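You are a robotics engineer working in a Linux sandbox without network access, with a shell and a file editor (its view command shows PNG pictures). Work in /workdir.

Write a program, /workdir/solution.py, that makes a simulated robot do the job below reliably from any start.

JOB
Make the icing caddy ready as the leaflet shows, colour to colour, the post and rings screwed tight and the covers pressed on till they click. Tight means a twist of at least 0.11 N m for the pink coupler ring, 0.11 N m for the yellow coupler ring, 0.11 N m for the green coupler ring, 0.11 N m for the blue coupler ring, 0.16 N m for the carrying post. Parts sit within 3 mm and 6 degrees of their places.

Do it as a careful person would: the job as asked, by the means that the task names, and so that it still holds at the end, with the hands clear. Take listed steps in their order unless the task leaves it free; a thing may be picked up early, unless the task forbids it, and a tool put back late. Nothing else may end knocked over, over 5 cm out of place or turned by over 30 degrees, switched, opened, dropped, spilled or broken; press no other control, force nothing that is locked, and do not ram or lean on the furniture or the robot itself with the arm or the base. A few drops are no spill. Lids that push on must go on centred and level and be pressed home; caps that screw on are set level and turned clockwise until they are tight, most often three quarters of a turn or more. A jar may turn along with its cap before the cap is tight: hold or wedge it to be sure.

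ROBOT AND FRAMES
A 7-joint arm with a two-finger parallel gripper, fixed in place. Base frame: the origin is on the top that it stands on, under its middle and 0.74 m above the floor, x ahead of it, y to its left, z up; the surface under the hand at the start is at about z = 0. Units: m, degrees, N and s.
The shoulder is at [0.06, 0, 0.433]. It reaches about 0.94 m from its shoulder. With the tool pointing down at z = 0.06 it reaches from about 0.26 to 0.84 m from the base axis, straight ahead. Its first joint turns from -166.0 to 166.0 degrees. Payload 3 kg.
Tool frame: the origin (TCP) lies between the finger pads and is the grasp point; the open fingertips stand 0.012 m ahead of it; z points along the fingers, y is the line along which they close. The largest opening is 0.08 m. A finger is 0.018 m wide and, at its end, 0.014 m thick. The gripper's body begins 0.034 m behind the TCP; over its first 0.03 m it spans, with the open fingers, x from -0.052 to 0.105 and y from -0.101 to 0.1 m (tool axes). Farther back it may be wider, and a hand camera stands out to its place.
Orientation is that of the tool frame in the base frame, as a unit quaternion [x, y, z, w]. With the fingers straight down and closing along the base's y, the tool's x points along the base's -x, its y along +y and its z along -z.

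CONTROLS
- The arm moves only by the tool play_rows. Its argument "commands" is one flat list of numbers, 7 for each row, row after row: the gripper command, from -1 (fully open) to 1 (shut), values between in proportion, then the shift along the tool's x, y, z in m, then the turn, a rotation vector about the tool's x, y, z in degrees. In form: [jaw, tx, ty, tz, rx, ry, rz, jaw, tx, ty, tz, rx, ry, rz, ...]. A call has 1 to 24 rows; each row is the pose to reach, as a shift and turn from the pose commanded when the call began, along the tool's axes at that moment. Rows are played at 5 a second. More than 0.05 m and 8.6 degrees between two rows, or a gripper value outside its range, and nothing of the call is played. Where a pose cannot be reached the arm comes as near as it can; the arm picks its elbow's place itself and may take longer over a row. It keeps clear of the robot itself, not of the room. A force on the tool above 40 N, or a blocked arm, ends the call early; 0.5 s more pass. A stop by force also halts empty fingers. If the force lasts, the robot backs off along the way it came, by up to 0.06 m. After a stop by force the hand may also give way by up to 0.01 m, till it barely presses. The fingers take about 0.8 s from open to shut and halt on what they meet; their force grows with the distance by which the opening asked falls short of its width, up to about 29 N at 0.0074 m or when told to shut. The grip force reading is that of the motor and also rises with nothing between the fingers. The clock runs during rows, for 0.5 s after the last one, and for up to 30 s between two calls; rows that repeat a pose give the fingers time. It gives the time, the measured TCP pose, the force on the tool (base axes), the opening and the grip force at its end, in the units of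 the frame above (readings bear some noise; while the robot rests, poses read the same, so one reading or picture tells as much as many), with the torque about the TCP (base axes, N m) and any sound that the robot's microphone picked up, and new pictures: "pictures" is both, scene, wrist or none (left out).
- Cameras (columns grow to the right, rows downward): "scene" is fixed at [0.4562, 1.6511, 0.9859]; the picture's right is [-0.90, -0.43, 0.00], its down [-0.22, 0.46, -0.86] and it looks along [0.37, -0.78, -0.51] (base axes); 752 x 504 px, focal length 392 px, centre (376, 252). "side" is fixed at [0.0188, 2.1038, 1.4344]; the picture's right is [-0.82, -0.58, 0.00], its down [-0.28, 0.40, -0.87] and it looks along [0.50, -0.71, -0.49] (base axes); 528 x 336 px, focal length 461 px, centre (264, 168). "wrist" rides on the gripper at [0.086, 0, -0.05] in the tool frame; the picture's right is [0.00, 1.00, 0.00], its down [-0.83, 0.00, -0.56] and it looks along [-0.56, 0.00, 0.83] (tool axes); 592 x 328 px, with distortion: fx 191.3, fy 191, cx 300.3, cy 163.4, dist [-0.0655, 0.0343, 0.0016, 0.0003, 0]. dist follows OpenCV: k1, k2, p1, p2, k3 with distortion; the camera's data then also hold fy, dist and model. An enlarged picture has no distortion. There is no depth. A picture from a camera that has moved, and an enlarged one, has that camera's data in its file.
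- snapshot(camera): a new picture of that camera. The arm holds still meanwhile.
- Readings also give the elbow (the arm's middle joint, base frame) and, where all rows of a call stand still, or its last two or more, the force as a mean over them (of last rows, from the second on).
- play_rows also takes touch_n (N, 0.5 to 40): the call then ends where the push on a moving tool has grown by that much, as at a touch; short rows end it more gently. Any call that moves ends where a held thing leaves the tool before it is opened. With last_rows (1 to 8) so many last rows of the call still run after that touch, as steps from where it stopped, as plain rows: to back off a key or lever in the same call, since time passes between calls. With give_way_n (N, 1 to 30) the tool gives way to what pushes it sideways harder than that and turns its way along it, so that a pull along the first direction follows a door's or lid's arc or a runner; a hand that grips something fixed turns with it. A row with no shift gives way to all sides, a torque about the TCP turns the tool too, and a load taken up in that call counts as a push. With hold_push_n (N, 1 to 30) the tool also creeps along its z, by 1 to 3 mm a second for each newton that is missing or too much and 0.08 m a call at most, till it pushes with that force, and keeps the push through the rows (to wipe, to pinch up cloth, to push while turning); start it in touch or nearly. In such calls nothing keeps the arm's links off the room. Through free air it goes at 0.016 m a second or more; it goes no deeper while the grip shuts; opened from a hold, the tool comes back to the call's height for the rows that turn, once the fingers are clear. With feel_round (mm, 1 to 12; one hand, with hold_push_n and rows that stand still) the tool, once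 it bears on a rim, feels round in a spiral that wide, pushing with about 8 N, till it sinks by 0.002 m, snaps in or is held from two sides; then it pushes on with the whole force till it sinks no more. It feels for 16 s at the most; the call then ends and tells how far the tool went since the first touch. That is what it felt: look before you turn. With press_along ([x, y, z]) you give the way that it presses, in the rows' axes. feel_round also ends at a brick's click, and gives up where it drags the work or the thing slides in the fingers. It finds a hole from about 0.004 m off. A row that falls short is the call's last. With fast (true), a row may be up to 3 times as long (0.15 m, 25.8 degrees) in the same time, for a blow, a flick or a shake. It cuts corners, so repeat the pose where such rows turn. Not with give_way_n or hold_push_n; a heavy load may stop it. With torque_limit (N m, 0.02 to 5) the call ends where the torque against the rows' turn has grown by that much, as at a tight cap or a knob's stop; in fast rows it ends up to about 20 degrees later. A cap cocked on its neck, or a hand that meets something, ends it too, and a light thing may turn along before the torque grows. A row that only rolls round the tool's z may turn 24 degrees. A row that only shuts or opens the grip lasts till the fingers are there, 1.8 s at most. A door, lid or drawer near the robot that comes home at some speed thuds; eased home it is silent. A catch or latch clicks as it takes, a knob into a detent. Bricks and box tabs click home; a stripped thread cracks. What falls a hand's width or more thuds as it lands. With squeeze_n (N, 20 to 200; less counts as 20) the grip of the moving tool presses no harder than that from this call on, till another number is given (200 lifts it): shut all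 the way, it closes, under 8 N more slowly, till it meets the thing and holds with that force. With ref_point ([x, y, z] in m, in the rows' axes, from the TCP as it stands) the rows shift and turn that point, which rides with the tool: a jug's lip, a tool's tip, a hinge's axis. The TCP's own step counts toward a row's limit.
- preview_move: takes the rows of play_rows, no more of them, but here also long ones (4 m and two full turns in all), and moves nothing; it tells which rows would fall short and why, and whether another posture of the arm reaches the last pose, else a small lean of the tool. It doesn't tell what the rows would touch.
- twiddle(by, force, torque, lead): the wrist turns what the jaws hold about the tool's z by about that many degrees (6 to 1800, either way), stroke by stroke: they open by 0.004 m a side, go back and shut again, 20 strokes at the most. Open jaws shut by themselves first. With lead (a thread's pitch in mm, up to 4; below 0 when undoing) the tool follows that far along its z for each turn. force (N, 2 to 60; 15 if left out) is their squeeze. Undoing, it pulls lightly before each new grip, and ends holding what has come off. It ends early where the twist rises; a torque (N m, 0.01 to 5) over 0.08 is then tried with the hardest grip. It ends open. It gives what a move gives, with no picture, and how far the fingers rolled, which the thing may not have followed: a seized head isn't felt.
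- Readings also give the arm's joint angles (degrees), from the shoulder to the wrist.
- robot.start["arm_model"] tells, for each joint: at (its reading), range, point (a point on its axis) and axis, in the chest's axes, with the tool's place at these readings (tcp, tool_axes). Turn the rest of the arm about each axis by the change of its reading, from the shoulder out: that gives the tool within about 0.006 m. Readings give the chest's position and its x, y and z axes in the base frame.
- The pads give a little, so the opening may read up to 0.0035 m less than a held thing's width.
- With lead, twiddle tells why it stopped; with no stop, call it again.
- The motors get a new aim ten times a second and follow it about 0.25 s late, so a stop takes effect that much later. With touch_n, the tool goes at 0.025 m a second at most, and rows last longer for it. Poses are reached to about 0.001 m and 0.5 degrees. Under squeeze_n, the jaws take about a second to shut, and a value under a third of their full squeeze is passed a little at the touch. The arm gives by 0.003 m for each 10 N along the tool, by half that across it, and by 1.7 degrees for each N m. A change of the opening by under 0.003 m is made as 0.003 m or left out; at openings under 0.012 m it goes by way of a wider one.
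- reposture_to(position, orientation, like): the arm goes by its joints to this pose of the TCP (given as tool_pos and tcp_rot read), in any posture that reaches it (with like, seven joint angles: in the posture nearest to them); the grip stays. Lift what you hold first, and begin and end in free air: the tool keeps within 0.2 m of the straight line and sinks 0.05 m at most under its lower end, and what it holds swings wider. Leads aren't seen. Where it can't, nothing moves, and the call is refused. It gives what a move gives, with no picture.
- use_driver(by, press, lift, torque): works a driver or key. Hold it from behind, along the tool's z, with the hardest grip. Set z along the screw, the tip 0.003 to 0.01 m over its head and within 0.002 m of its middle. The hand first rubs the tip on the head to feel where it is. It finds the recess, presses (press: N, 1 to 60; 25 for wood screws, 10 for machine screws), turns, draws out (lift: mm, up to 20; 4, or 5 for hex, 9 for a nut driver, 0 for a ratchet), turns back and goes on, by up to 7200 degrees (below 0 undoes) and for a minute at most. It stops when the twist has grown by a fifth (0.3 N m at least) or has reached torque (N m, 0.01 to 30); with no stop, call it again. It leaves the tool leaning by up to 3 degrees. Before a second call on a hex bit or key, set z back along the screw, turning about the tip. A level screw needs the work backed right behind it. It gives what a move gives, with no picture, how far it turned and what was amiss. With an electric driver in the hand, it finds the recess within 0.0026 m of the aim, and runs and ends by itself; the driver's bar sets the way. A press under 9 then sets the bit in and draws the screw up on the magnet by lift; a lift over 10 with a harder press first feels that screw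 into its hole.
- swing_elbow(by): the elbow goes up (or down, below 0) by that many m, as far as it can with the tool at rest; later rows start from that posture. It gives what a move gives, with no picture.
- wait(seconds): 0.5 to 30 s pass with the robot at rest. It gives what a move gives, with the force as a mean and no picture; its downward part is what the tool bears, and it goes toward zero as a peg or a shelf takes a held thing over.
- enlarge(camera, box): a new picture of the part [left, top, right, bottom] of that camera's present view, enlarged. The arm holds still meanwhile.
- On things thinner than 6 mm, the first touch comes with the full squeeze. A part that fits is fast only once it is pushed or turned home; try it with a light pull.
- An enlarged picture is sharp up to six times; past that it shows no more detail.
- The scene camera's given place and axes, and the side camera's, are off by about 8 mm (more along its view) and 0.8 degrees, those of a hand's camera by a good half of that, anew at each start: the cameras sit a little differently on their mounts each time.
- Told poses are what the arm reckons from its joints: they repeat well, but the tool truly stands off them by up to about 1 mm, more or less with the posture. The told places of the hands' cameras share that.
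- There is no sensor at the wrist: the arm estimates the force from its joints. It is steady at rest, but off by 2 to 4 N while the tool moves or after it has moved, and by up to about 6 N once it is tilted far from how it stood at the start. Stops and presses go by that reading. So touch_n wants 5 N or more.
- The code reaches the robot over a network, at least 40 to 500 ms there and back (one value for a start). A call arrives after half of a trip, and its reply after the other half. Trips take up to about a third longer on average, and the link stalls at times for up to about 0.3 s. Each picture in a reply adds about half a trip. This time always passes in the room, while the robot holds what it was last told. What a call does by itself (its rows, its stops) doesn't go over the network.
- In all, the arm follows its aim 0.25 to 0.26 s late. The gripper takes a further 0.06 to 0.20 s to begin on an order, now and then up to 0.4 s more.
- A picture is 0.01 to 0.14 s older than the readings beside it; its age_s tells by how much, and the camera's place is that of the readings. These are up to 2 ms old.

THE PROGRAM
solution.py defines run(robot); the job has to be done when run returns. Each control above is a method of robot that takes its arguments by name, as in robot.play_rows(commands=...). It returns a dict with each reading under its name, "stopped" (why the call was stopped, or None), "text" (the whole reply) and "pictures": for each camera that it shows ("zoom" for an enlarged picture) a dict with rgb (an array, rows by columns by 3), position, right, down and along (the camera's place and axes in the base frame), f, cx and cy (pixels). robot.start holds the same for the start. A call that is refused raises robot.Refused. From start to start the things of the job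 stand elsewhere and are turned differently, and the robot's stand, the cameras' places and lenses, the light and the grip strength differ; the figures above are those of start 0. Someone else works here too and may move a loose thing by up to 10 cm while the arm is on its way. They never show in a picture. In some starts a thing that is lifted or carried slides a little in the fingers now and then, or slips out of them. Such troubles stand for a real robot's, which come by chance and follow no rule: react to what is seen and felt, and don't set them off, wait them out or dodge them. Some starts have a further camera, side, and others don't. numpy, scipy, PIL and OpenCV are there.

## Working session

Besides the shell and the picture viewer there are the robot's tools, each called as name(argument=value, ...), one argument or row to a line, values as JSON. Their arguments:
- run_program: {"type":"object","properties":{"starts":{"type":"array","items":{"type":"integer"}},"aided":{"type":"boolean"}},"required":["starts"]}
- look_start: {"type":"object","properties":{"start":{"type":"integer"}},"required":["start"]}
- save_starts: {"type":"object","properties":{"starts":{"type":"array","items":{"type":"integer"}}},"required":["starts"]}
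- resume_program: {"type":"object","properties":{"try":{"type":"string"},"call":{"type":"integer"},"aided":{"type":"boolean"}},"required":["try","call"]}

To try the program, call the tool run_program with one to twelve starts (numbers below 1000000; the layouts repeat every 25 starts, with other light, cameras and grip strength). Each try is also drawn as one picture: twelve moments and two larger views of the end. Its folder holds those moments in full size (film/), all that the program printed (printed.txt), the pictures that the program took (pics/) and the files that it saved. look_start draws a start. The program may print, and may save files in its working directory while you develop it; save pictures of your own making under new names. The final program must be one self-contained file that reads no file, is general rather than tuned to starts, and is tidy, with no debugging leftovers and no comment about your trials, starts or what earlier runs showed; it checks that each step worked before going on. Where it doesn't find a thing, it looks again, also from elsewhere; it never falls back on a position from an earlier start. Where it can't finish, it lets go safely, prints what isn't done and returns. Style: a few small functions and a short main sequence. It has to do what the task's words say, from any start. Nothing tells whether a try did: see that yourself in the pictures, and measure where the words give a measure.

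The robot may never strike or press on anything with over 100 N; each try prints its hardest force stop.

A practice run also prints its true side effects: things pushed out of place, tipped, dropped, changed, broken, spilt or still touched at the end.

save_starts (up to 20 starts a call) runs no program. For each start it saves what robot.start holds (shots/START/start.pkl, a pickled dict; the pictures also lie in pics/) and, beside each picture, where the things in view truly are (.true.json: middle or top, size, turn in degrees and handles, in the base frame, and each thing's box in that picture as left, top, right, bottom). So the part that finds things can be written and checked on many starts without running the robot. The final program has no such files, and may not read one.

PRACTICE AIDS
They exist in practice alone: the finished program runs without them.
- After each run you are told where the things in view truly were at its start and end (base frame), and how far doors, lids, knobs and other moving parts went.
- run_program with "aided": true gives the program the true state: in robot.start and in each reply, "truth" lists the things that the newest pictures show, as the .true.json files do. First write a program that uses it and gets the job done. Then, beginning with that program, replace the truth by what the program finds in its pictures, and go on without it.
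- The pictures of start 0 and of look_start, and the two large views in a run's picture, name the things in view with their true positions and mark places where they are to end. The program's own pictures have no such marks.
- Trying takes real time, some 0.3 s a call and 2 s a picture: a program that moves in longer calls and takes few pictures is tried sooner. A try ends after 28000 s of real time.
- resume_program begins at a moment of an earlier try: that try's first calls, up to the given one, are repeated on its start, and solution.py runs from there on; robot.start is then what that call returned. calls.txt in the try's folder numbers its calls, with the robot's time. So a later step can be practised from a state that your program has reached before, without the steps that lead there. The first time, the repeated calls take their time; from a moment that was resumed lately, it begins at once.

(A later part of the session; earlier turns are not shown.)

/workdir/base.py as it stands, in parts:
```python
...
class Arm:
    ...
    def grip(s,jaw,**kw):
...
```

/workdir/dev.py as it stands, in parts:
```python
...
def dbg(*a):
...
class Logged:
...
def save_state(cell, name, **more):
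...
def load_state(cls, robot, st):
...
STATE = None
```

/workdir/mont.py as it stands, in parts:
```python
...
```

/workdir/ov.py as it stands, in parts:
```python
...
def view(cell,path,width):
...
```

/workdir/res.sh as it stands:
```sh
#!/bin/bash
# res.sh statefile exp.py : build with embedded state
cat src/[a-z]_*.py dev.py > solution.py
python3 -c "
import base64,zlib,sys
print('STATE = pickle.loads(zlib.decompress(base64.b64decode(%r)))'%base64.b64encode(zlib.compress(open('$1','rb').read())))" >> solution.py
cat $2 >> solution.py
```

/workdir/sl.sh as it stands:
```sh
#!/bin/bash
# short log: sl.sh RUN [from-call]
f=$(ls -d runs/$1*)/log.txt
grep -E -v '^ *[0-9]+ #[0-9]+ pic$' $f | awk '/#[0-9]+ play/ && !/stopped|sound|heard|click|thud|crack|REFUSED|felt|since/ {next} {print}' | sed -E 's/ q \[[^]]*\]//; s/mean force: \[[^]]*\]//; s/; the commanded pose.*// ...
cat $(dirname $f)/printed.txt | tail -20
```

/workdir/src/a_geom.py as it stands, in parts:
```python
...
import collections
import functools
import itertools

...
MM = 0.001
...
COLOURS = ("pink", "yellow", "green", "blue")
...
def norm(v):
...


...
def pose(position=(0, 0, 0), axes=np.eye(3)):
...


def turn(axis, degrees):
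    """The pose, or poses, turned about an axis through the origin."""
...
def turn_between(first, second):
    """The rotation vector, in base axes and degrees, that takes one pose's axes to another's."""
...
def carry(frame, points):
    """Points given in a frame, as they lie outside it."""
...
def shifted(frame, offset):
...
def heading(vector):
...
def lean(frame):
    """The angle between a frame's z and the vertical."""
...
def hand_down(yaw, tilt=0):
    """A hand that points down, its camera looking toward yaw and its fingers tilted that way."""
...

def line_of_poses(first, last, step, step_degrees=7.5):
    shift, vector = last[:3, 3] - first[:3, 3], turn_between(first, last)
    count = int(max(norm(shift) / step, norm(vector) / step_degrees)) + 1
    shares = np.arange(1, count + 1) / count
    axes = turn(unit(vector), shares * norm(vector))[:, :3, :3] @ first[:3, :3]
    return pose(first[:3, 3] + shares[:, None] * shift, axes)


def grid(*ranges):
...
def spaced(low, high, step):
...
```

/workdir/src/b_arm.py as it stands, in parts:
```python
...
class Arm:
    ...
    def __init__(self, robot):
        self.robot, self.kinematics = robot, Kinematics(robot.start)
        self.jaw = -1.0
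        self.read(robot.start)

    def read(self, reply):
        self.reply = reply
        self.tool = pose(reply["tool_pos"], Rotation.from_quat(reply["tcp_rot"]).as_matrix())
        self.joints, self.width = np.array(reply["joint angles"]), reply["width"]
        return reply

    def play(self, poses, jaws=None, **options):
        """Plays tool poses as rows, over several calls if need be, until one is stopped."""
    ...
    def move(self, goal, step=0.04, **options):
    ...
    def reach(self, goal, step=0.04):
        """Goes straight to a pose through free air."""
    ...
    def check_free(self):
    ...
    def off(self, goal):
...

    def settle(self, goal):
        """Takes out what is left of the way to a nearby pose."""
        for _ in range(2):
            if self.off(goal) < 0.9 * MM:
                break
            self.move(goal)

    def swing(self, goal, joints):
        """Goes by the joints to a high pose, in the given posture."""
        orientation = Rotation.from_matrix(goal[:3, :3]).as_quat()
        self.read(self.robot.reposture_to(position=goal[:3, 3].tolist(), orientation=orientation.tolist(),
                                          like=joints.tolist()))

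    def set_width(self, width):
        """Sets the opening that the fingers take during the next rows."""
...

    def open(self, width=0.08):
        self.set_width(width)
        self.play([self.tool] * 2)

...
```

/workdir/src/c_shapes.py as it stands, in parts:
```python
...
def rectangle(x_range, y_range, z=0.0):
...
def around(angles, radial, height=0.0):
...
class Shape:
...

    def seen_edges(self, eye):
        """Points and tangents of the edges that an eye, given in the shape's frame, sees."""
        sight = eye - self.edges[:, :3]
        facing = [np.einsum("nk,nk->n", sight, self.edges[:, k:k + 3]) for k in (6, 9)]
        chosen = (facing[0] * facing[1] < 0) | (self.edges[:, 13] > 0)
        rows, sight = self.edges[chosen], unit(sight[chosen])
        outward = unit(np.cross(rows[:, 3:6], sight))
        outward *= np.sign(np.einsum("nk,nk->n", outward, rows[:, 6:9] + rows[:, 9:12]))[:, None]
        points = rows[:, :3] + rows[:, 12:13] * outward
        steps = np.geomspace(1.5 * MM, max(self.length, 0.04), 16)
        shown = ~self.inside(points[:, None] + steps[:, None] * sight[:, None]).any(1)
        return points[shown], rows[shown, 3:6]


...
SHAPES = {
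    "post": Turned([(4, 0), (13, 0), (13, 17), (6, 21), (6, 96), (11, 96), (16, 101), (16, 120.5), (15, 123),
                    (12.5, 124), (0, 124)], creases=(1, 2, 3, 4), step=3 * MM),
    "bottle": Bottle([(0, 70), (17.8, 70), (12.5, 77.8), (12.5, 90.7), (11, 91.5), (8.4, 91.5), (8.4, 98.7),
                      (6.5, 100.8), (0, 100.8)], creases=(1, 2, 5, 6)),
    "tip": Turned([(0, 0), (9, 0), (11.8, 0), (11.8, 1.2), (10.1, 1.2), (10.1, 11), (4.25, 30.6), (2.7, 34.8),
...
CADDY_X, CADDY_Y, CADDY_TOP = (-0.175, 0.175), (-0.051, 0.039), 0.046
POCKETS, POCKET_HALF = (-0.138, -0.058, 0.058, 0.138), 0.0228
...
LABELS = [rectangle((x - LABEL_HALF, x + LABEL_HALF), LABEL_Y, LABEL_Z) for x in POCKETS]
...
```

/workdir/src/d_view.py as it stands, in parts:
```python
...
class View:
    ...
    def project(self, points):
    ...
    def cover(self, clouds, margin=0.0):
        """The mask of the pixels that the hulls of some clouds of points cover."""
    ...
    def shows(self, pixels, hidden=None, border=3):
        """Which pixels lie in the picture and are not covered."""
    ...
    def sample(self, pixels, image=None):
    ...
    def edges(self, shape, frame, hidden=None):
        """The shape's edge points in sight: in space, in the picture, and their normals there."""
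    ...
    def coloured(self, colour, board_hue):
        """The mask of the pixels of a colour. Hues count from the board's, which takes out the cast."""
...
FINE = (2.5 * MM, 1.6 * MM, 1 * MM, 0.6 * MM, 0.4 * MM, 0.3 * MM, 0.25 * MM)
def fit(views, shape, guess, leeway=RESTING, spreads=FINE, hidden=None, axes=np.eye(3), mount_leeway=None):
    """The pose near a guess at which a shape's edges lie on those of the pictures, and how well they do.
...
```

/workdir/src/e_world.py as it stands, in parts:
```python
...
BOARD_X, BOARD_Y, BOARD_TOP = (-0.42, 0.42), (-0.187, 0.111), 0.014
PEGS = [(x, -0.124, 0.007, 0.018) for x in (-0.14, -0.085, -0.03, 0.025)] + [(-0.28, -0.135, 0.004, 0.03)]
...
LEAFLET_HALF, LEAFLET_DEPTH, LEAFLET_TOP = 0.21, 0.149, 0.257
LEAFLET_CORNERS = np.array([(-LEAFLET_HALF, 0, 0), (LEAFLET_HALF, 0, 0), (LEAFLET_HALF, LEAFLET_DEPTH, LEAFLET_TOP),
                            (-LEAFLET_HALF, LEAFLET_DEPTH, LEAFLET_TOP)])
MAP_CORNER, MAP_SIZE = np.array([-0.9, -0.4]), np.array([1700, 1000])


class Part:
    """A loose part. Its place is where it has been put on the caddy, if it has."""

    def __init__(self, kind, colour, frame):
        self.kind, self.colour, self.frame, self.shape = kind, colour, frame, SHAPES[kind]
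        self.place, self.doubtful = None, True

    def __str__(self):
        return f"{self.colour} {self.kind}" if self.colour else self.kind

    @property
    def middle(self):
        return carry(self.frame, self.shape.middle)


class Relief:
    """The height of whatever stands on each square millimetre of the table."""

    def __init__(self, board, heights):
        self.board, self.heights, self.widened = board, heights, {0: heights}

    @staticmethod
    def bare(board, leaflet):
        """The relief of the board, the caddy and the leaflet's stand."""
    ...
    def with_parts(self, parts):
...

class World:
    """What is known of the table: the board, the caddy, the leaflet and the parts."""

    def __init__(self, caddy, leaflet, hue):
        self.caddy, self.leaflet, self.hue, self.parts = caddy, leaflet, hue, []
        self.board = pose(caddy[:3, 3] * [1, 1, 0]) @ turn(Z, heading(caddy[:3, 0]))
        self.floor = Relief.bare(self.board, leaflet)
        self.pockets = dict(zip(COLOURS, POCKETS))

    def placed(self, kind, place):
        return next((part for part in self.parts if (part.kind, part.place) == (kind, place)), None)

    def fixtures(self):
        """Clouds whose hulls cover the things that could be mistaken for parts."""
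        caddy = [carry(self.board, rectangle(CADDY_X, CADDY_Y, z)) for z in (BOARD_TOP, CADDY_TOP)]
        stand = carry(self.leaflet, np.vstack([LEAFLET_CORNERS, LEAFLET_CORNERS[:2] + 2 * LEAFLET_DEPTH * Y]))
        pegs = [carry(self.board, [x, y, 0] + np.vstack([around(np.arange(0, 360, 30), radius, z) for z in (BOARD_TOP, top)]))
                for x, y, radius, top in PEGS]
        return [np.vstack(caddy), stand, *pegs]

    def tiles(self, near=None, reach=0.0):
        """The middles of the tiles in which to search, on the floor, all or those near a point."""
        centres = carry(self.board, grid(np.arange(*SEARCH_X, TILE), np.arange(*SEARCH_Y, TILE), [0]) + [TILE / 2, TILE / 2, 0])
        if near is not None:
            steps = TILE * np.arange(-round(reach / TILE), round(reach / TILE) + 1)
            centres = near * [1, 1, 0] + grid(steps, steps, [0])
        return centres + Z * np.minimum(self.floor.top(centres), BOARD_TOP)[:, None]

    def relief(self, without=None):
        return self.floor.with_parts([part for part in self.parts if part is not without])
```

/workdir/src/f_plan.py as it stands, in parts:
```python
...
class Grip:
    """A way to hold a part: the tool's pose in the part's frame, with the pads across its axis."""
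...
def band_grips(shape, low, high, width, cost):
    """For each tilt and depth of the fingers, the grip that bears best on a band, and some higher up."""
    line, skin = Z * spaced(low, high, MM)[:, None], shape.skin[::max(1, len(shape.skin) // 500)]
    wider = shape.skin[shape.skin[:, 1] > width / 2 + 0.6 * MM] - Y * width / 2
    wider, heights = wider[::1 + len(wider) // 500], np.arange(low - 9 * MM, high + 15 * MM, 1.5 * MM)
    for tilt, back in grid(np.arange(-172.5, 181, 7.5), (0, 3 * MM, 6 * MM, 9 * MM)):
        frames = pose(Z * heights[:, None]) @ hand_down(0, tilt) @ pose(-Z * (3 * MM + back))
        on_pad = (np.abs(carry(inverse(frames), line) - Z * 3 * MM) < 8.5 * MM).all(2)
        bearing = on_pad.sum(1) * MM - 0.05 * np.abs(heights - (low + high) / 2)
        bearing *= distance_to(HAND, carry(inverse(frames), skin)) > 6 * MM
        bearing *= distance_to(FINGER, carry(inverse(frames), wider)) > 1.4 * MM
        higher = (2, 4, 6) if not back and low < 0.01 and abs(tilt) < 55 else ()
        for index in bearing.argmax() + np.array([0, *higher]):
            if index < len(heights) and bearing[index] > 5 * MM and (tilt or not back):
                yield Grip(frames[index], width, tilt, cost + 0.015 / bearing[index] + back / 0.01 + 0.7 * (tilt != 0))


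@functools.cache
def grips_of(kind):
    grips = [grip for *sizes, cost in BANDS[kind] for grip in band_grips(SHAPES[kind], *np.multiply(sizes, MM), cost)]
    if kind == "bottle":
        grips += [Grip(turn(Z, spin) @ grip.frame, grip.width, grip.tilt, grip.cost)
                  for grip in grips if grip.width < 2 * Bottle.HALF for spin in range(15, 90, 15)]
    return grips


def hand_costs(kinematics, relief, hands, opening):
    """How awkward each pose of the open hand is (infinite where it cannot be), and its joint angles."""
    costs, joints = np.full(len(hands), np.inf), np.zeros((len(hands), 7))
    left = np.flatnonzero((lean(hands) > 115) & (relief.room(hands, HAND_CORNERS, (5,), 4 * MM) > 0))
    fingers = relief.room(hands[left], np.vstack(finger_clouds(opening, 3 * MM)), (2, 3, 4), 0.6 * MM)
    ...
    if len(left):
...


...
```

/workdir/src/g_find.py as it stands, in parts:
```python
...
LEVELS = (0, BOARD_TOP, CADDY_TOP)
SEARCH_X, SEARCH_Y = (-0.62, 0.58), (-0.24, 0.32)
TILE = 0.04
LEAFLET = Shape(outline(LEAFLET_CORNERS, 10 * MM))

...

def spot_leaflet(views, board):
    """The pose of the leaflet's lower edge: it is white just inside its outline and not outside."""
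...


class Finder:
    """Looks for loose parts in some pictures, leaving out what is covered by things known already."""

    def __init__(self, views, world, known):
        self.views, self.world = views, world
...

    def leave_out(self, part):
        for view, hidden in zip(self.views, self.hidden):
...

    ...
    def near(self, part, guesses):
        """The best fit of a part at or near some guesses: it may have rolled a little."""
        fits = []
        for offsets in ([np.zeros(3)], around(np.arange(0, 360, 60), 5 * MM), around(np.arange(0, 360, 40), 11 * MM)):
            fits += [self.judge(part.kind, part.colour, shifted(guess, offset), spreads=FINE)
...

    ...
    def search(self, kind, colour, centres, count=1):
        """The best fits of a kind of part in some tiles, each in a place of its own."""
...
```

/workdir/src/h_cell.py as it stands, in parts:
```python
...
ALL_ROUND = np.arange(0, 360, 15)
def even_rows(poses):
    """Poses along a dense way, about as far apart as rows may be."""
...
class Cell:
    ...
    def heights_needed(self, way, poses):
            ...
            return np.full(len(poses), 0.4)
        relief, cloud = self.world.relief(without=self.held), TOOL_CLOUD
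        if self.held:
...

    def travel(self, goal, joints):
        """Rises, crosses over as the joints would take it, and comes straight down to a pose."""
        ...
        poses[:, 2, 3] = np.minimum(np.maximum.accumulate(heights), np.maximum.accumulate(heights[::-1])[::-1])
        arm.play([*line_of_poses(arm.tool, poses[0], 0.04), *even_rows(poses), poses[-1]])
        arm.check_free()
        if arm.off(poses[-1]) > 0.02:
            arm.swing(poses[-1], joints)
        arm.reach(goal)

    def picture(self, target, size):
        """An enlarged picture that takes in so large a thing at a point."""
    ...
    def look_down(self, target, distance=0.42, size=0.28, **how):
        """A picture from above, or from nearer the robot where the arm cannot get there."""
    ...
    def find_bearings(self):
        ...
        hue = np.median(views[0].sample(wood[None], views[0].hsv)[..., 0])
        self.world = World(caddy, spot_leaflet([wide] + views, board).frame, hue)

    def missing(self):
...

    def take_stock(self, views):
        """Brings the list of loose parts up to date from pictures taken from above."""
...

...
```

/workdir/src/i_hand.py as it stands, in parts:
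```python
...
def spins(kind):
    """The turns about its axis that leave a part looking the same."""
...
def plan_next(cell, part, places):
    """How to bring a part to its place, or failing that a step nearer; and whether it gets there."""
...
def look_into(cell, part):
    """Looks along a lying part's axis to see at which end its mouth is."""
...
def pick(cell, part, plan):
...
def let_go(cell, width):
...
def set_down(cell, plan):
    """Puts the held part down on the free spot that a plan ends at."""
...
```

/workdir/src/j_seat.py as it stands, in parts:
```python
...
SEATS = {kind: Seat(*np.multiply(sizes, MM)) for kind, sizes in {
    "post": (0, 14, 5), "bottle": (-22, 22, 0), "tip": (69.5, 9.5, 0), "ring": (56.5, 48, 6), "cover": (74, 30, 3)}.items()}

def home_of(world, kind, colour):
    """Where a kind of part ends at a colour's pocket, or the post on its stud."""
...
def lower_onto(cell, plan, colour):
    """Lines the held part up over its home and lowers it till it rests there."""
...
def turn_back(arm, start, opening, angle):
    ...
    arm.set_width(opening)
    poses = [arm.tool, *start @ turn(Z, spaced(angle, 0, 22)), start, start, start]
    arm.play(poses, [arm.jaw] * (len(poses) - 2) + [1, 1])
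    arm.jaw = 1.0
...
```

```bash
cd /workdir
python3 - <<'E'
s=open('src/j_seat.py').read()
s=s.replace('''    poses = [arm.tool, *start @ turn(Z, spaced(angle, 0, 22)), start, start, start]
''','''    centred = pose(start[:3, 3], arm.tool[:3, :3])
    poses = [arm.tool, centred, *start @ turn(Z, spaced(angle, 0, 22)[1:]), start, start, start]
''').replace('"ring": (56.5, 48, 6), "cover": (74, 30, 3)','"ring": (57.3, 47, 5), "cover": (75, 30, 3)')
open('src/j_seat.py','w').write(s)
E
cat > exp10.py <<'E'

def bring(cell, part, place):
    while True:
        if part.kind in ('cover', 'ring') and part.doubtful and 60 < lean(part.frame) < 120: look_into(cell, part)
        plan, there = plan_next(cell, part, place @ spins(part.kind))
        dbg('plan', part, there, plan.cost, plan.grip.tilt, plan.grip.width, plan.grip.frame[:3, 3] * 1e3)
        pick(cell, part, plan)
        if there: return plan
        set_down(cell, plan)

def check(cell, part, colour):
    v = cell.picture(part.middle, 0.08)
    f = fit([v], part.shape, part.frame, (0.003, 0.003, 0.004, 3, 3, 0.1), FINE)
    dbg('seated', f.quality, (f.frame - home_of(cell.world, part.kind, colour))[:3, 3] * 1e3, lean(f.frame))
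    part.frame = f.frame

def run(robot):
    robot = Logged(robot)
    cell = load_state(Cell, robot, STATE); W, arm = cell.world, cell.arm
    robot.n = 311; arm.jaw = 1
    for c in ('yellow', 'blue'): W.placed('ring', c).frame[2, 3] = home_of(W, 'ring', c)[2, 3]
    for k in range(4):
        arm.play([arm.tool @ turn(Z, a) for a in (8, 16, 24, 32, 32)]); dbg(arm.reply['ft_torque'], arm.tool[2, 3])
    arm.open(0.045); dbg(arm.reply['ft_torque']); arm.reach(shifted(arm.tool, Z * 0.05))
    for colour in ('blue', 'yellow'):
        part = [p for p in W.parts if p.kind == 'cover' and p.colour == colour][0]
        plan = bring(cell, part, home_of(W, 'cover', colour))
        lower_onto(cell, plan, colour)
        let_go(cell, plan.grip.width); part.place = colour
        check(cell, part, colour)
        top = carry(part.frame, Z * part.shape.length)
        hands = pose(top + Z * 0.018) @ hand_down(ALL_ROUND)
        costs, joints = hand_costs(arm.kinematics, W.relief(), hands, 0)
        best = np.argmin(costs + np.abs(joints - arm.joints).sum(1) / 150)
        arm.set_width(0); cell.travel(hands[best], joints[best])
        arm.play([arm.tool]); save_state(cell, 'press')
        for k in range(9):
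            arm.move(shifted(arm.tool, -Z * 0.002), 0.001); dbg(arm.tool[2, 3] - top[2] - 0.012, arm.reply['ft_force'])
            if arm.reply['ft_force'][2] > 28: break
        arm.reach(shifted(hands[best], Z * 0.03)); arm.open(0.05)
        check(cell, part, colour)
E
./res.sh runs/015_start0/state_0269_ring.pkl exp10.py; tail -2 runs/016_start0/calls.txt
```

```text
310 677.2 s play_rows
311 678.4 s play_rows
```

resume_program(
  try="016_start0",
  call=311,
)

```text
start 0: the program ran to its end; ended at 890 s after 110 calls; force stops 0; side effects: none; picture: runs/017_start0/film.png
truly, at the start (base frame, m): pink icing bottle middle [0.823, 0.088, 0.065], turned -41.0 degrees; star piping tip middle [0.568, 0.435, 0.032], turned 21.0 degrees; yellow icing bottle middle [0.621, 0.047, 0.065], turned 122.0 degrees; star piping tip middle [0.6, 0.378, 0.032], turned -112.0 degrees; green icing bottle middle [0.728, 0.049, 0.065], turned -98.0 degrees; star piping tip middle [0.859, 0.221, 0.008], turned -45.0 degrees; blue icing bottle middle [0.55, 0.098, 0.065], turned -13.0 degrees; star piping tip middle [0.542, 0.474, 0.032], turned -160.0 degrees; pink coupler ring middle [0.439, 0.204, 0.023], turned 44.0 degrees; pink tip cover middle [0.471, 0.529, 0.028], turned -119.0 degrees; yellow coupler ring middle [0.24, 0.551, 0.023], turned -15.0 degrees; yellow tip cover middle [0.328, 0.337, 0.028], turned -72.0 degrees; green coupler ring middle [0.392, 0.646, 0.023], turned 88.0 degrees; green tip cover middle [0.392, 0.26, 0.028], turned -100.0 degrees; blue coupler ring middle [0.147, 0.44, 0.017], turned -48.0 degrees; blue tip cover middle [0.255, 0.428, 0.028], turned -89.0 degrees
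truly, at the end (base frame, m): pink icing bottle middle [0.823, 0.088, 0.065], turned -41.0 degrees; star piping tip middle [0.568, 0.435, 0.032], turned 21.0 degrees; yellow icing bottle middle [0.547, 0.231, 0.075], turned 135.0 degrees; green icing bottle middle [0.728, 0.049, 0.065], turned -98.0 degrees; star piping tip middle [0.859, 0.221, 0.008], turned -45.0 degrees; blue icing bottle middle [0.408, 0.369, 0.075], turned 45.0 degrees; pink coupler ring middle [0.439, 0.204, 0.023], turned 44.0 degrees; pink tip cover middle [0.465, 0.53, 0.028], turned 170.0 degrees; yellow coupler ring middle [0.547, 0.231, 0.113], turned 125.0 degrees; yellow tip cover middle [0.547, 0.231, 0.139], turned -5.0 degrees; green coupler ring middle [0.392, 0.646, 0.023], turned 88.0 degrees; green tip cover middle [0.385, 0.259, 0.028], turned -171.0 degrees; blue coupler ring middle [0.408, 0.369, 0.113], turned -77.0 degrees; blue tip cover middle [0.408, 0.369, 0.139], turned 13.0 degrees; carrying post middle [0.505, 0.272, 0.11], turned 80.0 degrees; icing caddy middle [0.509, 0.276, 0.038], turned 135.0 degrees
```

```bash
cd /workdir && ./sl.sh 017; python3 mont.py 4 620 tmp/a.png runs/017_start0/pics/*.png
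```

```text
   220 [-0.24, 0.14, 0.27] 0.1243
   225 [-0.23, -0.05, 0.22] 0.1247
   229 [-0.21, 0.34, 0.07] 0.1244
   234 [-0.23, 0.17, 0.11] 0.1245
   236 [-0.11, 0.07, -0.12]
   246 refit blue cover 0.5995 16.56 [-21.607   26.9246  -0.0066]
   250 options blue cover [(8.0), (9.5), (7.3)]
   250 plan blue cover False 2.277 -90 0.028 [ 3.   0.  16.5]
   257 refit blue cover 0.5366 11.2 [ 0.369  -0.1836 -0.0115]
   270 grip blue cover 0.8702 [ 0.1936 -0.1512 -0.0905] [-0.0018  3.4773 -0.0302]
   275 #332 play 7r j1.00 [0.6 0.5 9.9] [ 0.2 -0.1 -0.1] {'touch_n': 5} -> t722.5 [258.9 471.3  32. ] F [1.2, 1.8, 1.1] T [-0.17, 0.14, -0.11] w26.3 stopped in row 6: TOUCH
   279 plan blue cover True 3.301 45 0.028 [-2.1213  0.     17.1213]
   288 refit blue cover 0.7051 32.64 [-2.3158 -1.4894 -0.0092]
   304 grip blue cover 0.7037 [-0.5507 -0.0134  1.2846] [ 0.0332 -1.089  -0.0321]
   304 caddy 0 [0. 0. 0.]
   304 bottle 0 [0. 0. 0.]
   307 before [-0.091   0.2672 35.194 ]
   312 #350 play 17r j1.00 [30.1  0.1 31. ] [ 0.1  0.1 -0.1] {'touch_n': 7} -> t761.7 [411.  368.8 140.1] F [0.1, 1.0, 0.4] T [-0.02, 0.09, 0.03] w26.6 stopped in row 14: TOUCH
   312 touch [-0.0701  0.1297  0.4748]
   316 seated 0.8186 [ 0.4769 -0.2041  0.6096] 0.1153
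   320 STATE press 356
   321 0.003281 [-0.3, 0.4, -0.4]
   323 0.001781 [-0.4, 1.4, 2.4]
   325 0.0006814 [0.7, 1.3, 4.3]
   329 0.0004814 [-0.6, -0.8, 10.1]
   333 #361 play 5r j1.00 [ 0. -0.  2.] [-0.  0. -0.]  -> t779.7 [408.3 369.5 169.1] F [0.7, -1.8, 11.1] T [0.01, 0.28, -0.18] w0.0  | heard: snap
   333 -0.0004186 [0.7, -1.8, 11.1]
   337 -0.0004186 [0.5, -3.1, 16.0]
   340 -0.0004186 [0.0, -4.1, 20.9]
   344 -0.0004186 [-0.2, -3.3, 24.7]
   347 -0.0004186 [-2.1, -4.0, 30.3]
   352 seated 0.6875 [ 0.1729 -0.6152 -0.2516] 1.445
   356 refit yellow cover 0.7122 25.91 [-34.3529   5.7193  -0.0053]
   359 options yellow cover [None, None, (7.3)]
   359 plan yellow cover False 2.287 97.5 0.028 [-2.9743  0.     16.1084]
   372 refit yellow cover 0.5652 18.18 [-1.557   0.5094 -0.0105]
   386 grip yellow cover 0.6508 [-0.8018 -0.2572  1.7597] [-0.0057 -0.5853 -0.0473]
   394 plan yellow cover True 3.301 45 0.028 [-2.1213  0.     17.1213]
   400 refit yellow cover 0.6392 25.6 [-3.4921  2.8799 -0.0072]
   422 grip yellow cover 0.7837 [0.1839 0.35   0.8207] [ 0.1539 -3.121  -0.1379]
   422 caddy 0.9448 [-0.5577 -0.4952  0.0301]
   422 bottle 0 [0. 0. 0.]
   424 before [ 0.3146 -0.0062 35.2597]
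   429 #402 play 17r j1.00 [28.6 -0.1 32.4] [-0.  -0.1 -0.2] {'touch_n': 7} -> t860.2 [548.8 230.4 139.8] F [-0.1, 1.1, 0.7] T [0.04, 0.01, 0.03] w26.8 stopped in row 14: TOUCH
   429 touch [ 0.6156  0.4018 -0.1403]
   433 seated 0.7645 [-0.1179  0.1141  0.3787] 0.212
   438 STATE press 408
   439 0.003884 [1.1, -0.1, 0.9]
   441 0.001784 [1.3, 0.0, 1.5]
   444 0.0007835 [-0.1, 1.0, 2.7]
   450 0.0005835 [-0.3, 0.6, 8.7]
   455 0.0004835 [-2.1, 0.4, 13.2]
   459 0.0003835 [-2.9, -0.5, 16.7]
   464 #415 play 5r j1.00 [-0. -0.  2.] [-0.  0. -0.]  -> t881.5 [547.2 231.4 168.9] F [-2.5, -0.1, 19.1] T [-0.16, 0.13, -0.18] w0.0  | heard: snap
   464 -0.0004165 [-2.5, -0.1, 19.1]
   468 -0.0005165 [-2.4, -1.0, 24.6]
   473 -0.0005165 [-3.4, -1.5, 29.3]
   478 seated 0.5741 [ 0.4249  0.0417 -0.8099] 0.269
```

View /workdir/tmp/a.png

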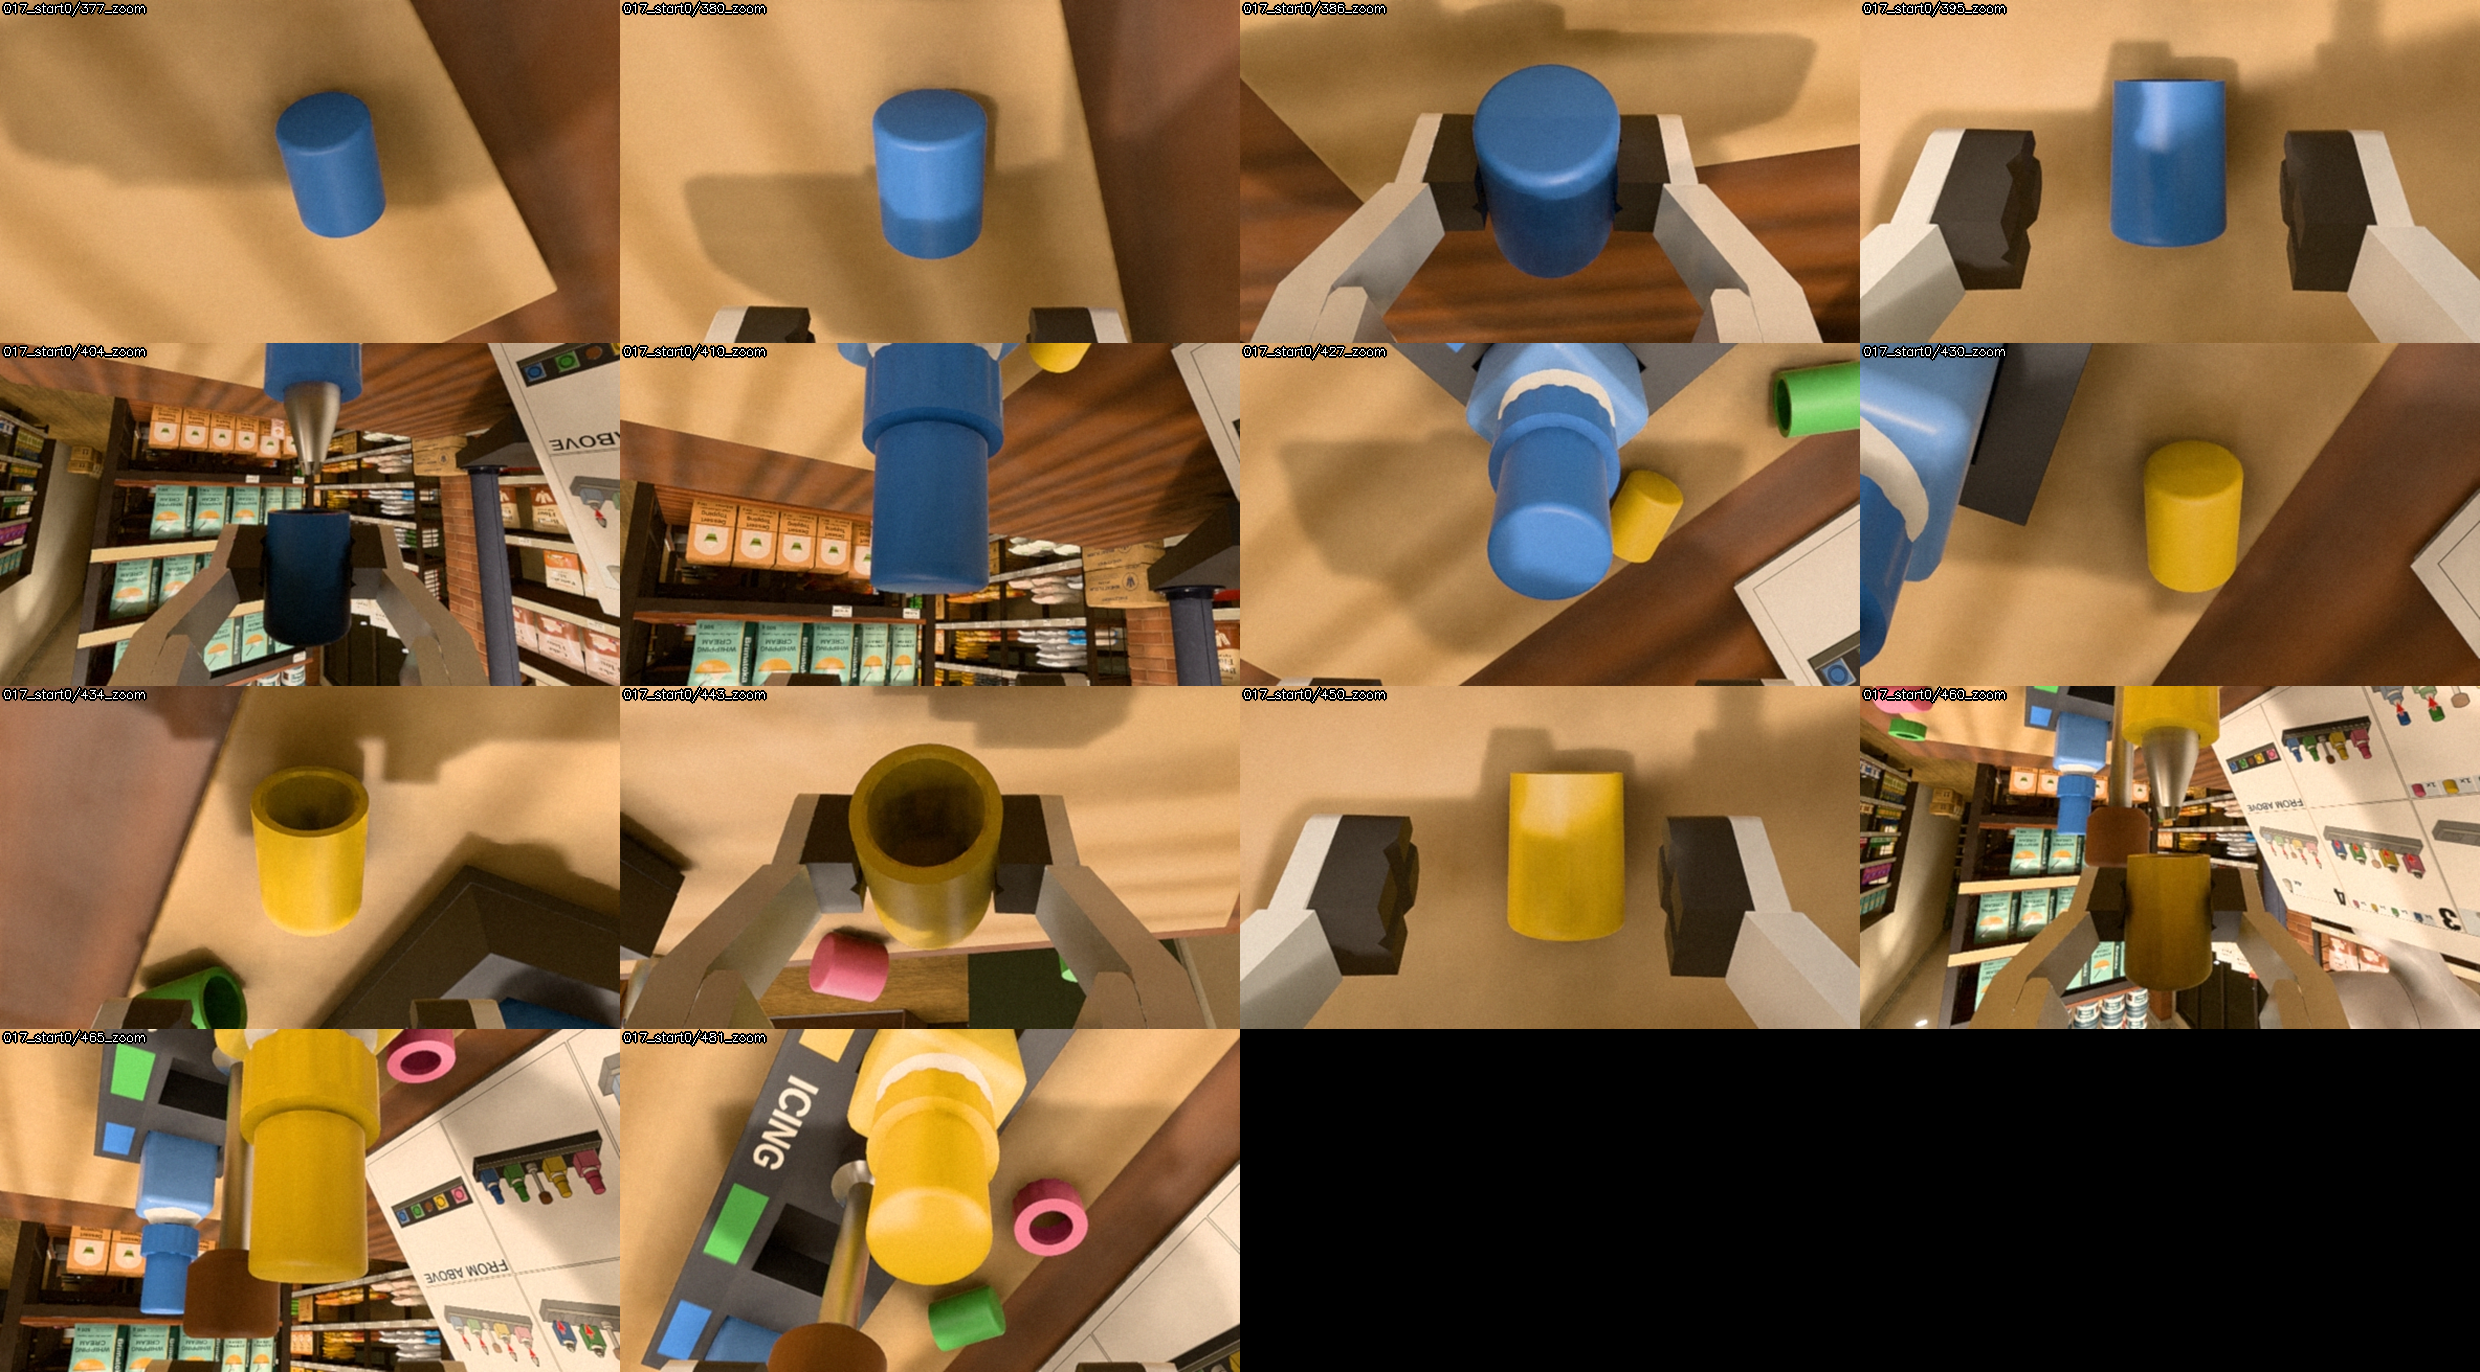

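```bash
cd /workdir && cp -r src tmp/src_v1 && python3 - <<'E'
def edit(path, *pairs):
    s = open(path).read()
    for a, b in pairs:
        assert a in s, (path, a)
        s = s.replace(a, b)
    open(path, 'w').write(s)
def between(path, a, b=None):
    s = open(path).read()
    return s[s.index(a):s.index(b) if b else None]

edit('src/a_geom.py', ('''def line_of_poses(''', '''def spun_like(frame, like):
    """A frame turned about its own z to lie as nearly as it can like another."""
    axes = frame[:3, :3].T @ like[:3, :3]
    return frame @ turn(Z, np.degrees(np.arctan2(axes[1, 0] - axes[0, 1], axes[0, 0] + axes[1, 1])))


def line_of_poses('''))

edit('src/b_arm.py',
 (between('src/b_arm.py', '    def settle(', '    def swing('), ''),
 ('self.jaw = -1.0\n', 'self.jaw, self.sounds = -1.0, ""\n'),
 ('''        self.reply = reply
''', '''        self.reply = reply
        self.sounds += str(reply.get("heard", ""))
'''),
 (between('src/b_arm.py', '    def open('), '''    def open(self, width):
        self.set_width(width)
        self.play([self.tool] * 2)

    def shut(self):
        self.jaw = 1.0
        self.play([self.tool] * 2)

    def withdraw(self, width, rise=0.05):
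        """Opens the fingers and rises."""
        self.set_width(width)
        goal = shifted(self.tool, Z * rise)
        self.play([self.tool, self.tool, *line_of_poses(self.tool, goal, 0.02), goal, goal])
        self.check_free()
'''))

edit('src/c_shapes.py',
 ('''    def seen_edges(''', '''    def above(self, height):
        """The same shape with only the edges that lie above a height."""
        upper = copy.copy(self)
        upper.edges = self.edges[self.edges[:, 2] > height]
        return upper

    def seen_edges('''))
edit('src/a_geom.py', ('import functools\n', 'import copy\nimport functools\n'))

edit('src/e_world.py',
 (between('src/e_world.py', 'class Part:', 'class Relief:'), '''# For each kind of part: how high its foot ends above the caddy's top, how far above that it first
# meets what it goes on, and how far above that it rests before it is screwed or pressed home.
Seat = collections.namedtuple("Seat", "height entry rest")
SEATS = {"post": Seat(0, 16 * MM, 5 * MM), "bottle": Seat(-22 * MM, 22 * MM, 0), "tip": Seat(69.5 * MM, 9.5 * MM, 0),
         "ring": Seat(57.3 * MM, 47 * MM, 5 * MM), "cover": Seat(74.6 * MM, 30 * MM, 0.9 * MM)}
PLACES = {kind: ("middle",) if kind == "post" else COLOURS for kind in SEATS}


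class Part:
    """A part of the kit. It has a place once it is on the caddy, and is done once it is fast there."""

    def __init__(self, kind, colour, frame):
        self.kind, self.colour, self.frame, self.shape = kind, colour, frame, SHAPES[kind]
        self.place, self.done, self.doubtful = None, False, kind in ("ring", "cover")

    def __str__(self):
        return f"{self.colour} {self.kind}" if self.colour else self.kind

    @property
    def middle(self):
        return carry(self.frame, self.shape.middle)


'''),
 (between('src/e_world.py', 'class World:'), '''class World:
    """What is known of the table: the board, the caddy, the leaflet and the parts."""

    def __init__(self, caddy, leaflet, hue, pockets):
        self.caddy, self.leaflet, self.hue, self.pockets = caddy, leaflet, hue, pockets
        self.board = pose(caddy[:3, 3] * [1, 1, 0]) @ turn(Z, heading(caddy[:3, 0]))
        self.floor = Relief.bare(self.board, leaflet)
        self.parts, self.blanks = [], []

    def home(self, kind, place):
        """Where a kind of part ends at a place: on the stud, in a pocket or on the bottle there."""
        home = self.caddy @ pose([self.pockets.get(place, 0), 0, SEATS[kind].height])
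        if kind != "bottle" and (bottle := self.placed("bottle", place)):
            home[:2, 3] = bottle.frame[:2, 3]
        return home

    def placed(self, kind, place):
        return next((part for part in self.parts if (part.kind, part.place) == (kind, place)), None)

    def loose(self):
        return [part for part in self.parts if not part.place]

    def forget(self, part):
        """Strikes off a part that is not where it was thought to be."""
        self.parts.remove(part)
        self.blanks.append(part)

    def relief(self, without=(), filled=False):
        """The relief without some parts, and maybe with the caddy as it will be when it is filled."""
        coming = [Part(kind, None, self.home(kind, place)) for kind in ("post", "bottle", "cover")
                  for place in PLACES[kind] if filled]
        return self.floor.with_parts([part for part in self.parts if part not in without] + coming)

    def fixtures(self, whole_caddy):
        """Clouds whose hulls cover the things that could be mistaken for parts."""
        caddy = np.vstack([rectangle(CADDY_X, CADDY_Y, z) for z in (BOARD_TOP, CADDY_TOP)])
        stand = carry(self.leaflet, np.vstack([LEAFLET_CORNERS, LEAFLET_CORNERS[:2] + 2 * LEAFLET_DEPTH * Y]))
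        pegs = [np.vstack([around(np.arange(0, 360, 30), radius, z) for z in (BOARD_TOP, top)]) + [x, y, 0]
                for x, y, radius, top in PEGS]
        return [stand] + [carry(self.board, cloud) for cloud in pegs + [caddy] * whole_caddy]

    def tiles(self):
        """The middles of the tiles in which to search, on the floor."""
        centres = carry(self.board, grid(np.arange(*SEARCH_X, TILE), np.arange(*SEARCH_Y, TILE), [0]))
        return centres + Z * self.floor.top(centres).clip(0, CADDY_TOP)[:, None]
'''))
edit('src/g_find.py', ('SEARCH_X, SEARCH_Y = (-0.62, 0.58), (-0.24, 0.32)\nTILE = 0.04\n', ''))
edit('src/e_world.py', ('MAP_CORNER, MAP_SIZE =', 'SEARCH_X, SEARCH_Y, TILE = (-0.68, 0.66), (-0.22, 0.34), 0.04\nMAP_CORNER, MAP_SIZE ='))

edit('src/g_find.py',
 (between('src/g_find.py', '    def __init__(self, views, world, known)', '    def leave_out'), '''    def __init__(self, views, world, hidden):
        self.views, self.world, self.hidden = views, world, hidden
        self.maps, self.masks = {}, {}

'''),
 ('''        fits = []
        for offsets in ([np.zeros(3)]''', '''        fits = []
        for offsets in ([np.zeros(3)]'''),
 ('def spot_leaflet(', '''def read_labels(view, caddy, hue):
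    """For each colour, where along the caddy the pocket with its label is."""
    labels = [view.project(carry(caddy, (label + label.mean(0)) / 2))[None] for label in LABELS]
    shares = {colour: [view.sample(label, view.coloured(colour, hue)).mean() for label in labels] for colour in COLOURS}
    order = max(itertools.permutations(COLOURS), key=lambda row: sum(shares[one][k] for k, one in enumerate(row)))
    return dict(zip(order, POCKETS))


def spot_leaflet('''))

edit('src/h_cell.py',
 ('self.world.relief(without=self.held)', 'self.world.relief([self.held])'),
 ('''        arm.play([*line_of_poses(arm.tool, poses[0], 0.04), *even_rows(poses), poses[-1]])
        arm.check_free()
        if arm.off(poses[-1]) > 0.02:
            arm.swing(poses[-1], joints)
        arm.reach(goal)
''', '''        rise, descent = [[*line_of_poses(first, last, 0.04), last, last] * bool(abs(first - last)[2, 3] > 2 * MM)
                         for first, last in ((arm.tool, poses[0]), (poses[-1], goal))]
        arm.play([*rise, *even_rows(poses), poses[-1], poses[-1], *descent])
        arm.check_free()
        if norm((arm.tool - goal)[:2, 3]) > 0.01 or norm(turn_between(arm.tool, goal)) > 5:
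            arm.swing(shifted(poses[-1], Z * max(0, 0.32 - poses[-1, 2, 3])), joints)
        if arm.off(goal) > 3 * MM:
            arm.reach(goal)
'''),
 ('self.world = World(caddy, spot_leaflet([wide] + views, board).frame, hue)',
  'self.world = World(caddy, spot_leaflet([wide] + views, board).frame, hue, read_labels(views[0], caddy, hue))'),
 (between('src/h_cell.py', '    def take_stock('), '''    def take_stock(self, views, on_caddy=False):
        """Brings the list of loose parts up to date from pictures taken from above."""
        world, views = self.world, [view for view in views if view]
        finder = Finder(views, world, [view.cover(world.fixtures(not on_caddy), 2 * MM) for view in views])
        for part in sorted(world.parts, key=lambda part: not part.place):
            if not part.place and any(view.shows(view.project(part.middle), border=40) for view in views):
                found = finder.near(part, [part.frame])
                if found.quality > 0.45:
                    part.frame = found.frame
                elif found.evidence < -3:
                    world.parts.remove(part)
                    continue
            finder.leave_out(part)
        for (kind, colour), count in collections.Counter(self.missing()).items():
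            for found in finder.search(kind, colour, world.tiles(), count):
                part = Part(kind, colour, found.frame)
                doubted = any(other.kind == kind and norm(other.middle - part.middle) < 0.01 for other in world.blanks)
                dbg("found", part, found.quality, found.evidence, part.middle, lean(part.frame), doubted)  #D
                if found.quality > (0.55 if doubted else 0.35):
                    world.parts.append(part)
                    finder.leave_out(part)

    def survey(self, side=1, on_caddy=False):
        """Looks over the whole table in a zigzag."""
        board, xs = self.world.board, np.arange(0.47, -0.55, -0.11)
        targets = carry(board, [(x, 0.01 + side * 0.05 * (-1) ** index, BOARD_TOP) for index, x in enumerate(xs)])
        self.take_stock([self.look_down(target, rolls=(0, 180), across=board[:3, 0]) for target in targets], on_caddy)

    def look_round(self, point, on_caddy=False):
        """Looks over the table round a point, from both sides."""
        board, point = self.world.board, np.append(point[:2], BOARD_TOP)
        self.take_stock([self.look_down(point + board[:3, :3] @ (x, y, 0), rolls=(0, 180), across=board[:3, 0])
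                         for x, y in ((0, 0.06), (0.03, -0.07), (-0.05, 0))], on_caddy)
'''))

edit('src/f_plan.py',
 ('''if index < len(heights) and bearing[index] > 5 * MM and (tilt or not back):''',
  '''if index < len(heights) and bearing[index] > 5 * MM and (tilt or not back):'''),
 ('''    if kind == "bottle":
''', '''    if kind == "post":
        grips = [grip for grip in grips if grip.width > 0.02 or 67 < abs(grip.tilt) < 113]
    if kind == "bottle":
'''),
 ('def hand_costs(', '''@functools.cache
def end_grips_of(kind):
    """Grips on the two ends of a short part that lies."""
    shape = SHAPES[kind]
    return [Grip(pose(shape.middle) @ turn(Z, spin) @ turn(Y, 90) @ turn(Z, 90) @ turn(Y, tilt) @ pose(-Z * 3 * MM),
                 shape.length, 90, 2) for spin in (0, 180) for tilt in (-20, 0, 20) if kind in ("ring", "cover")]


def hand_costs('''))
E
echo ok
```

```text
ok
```

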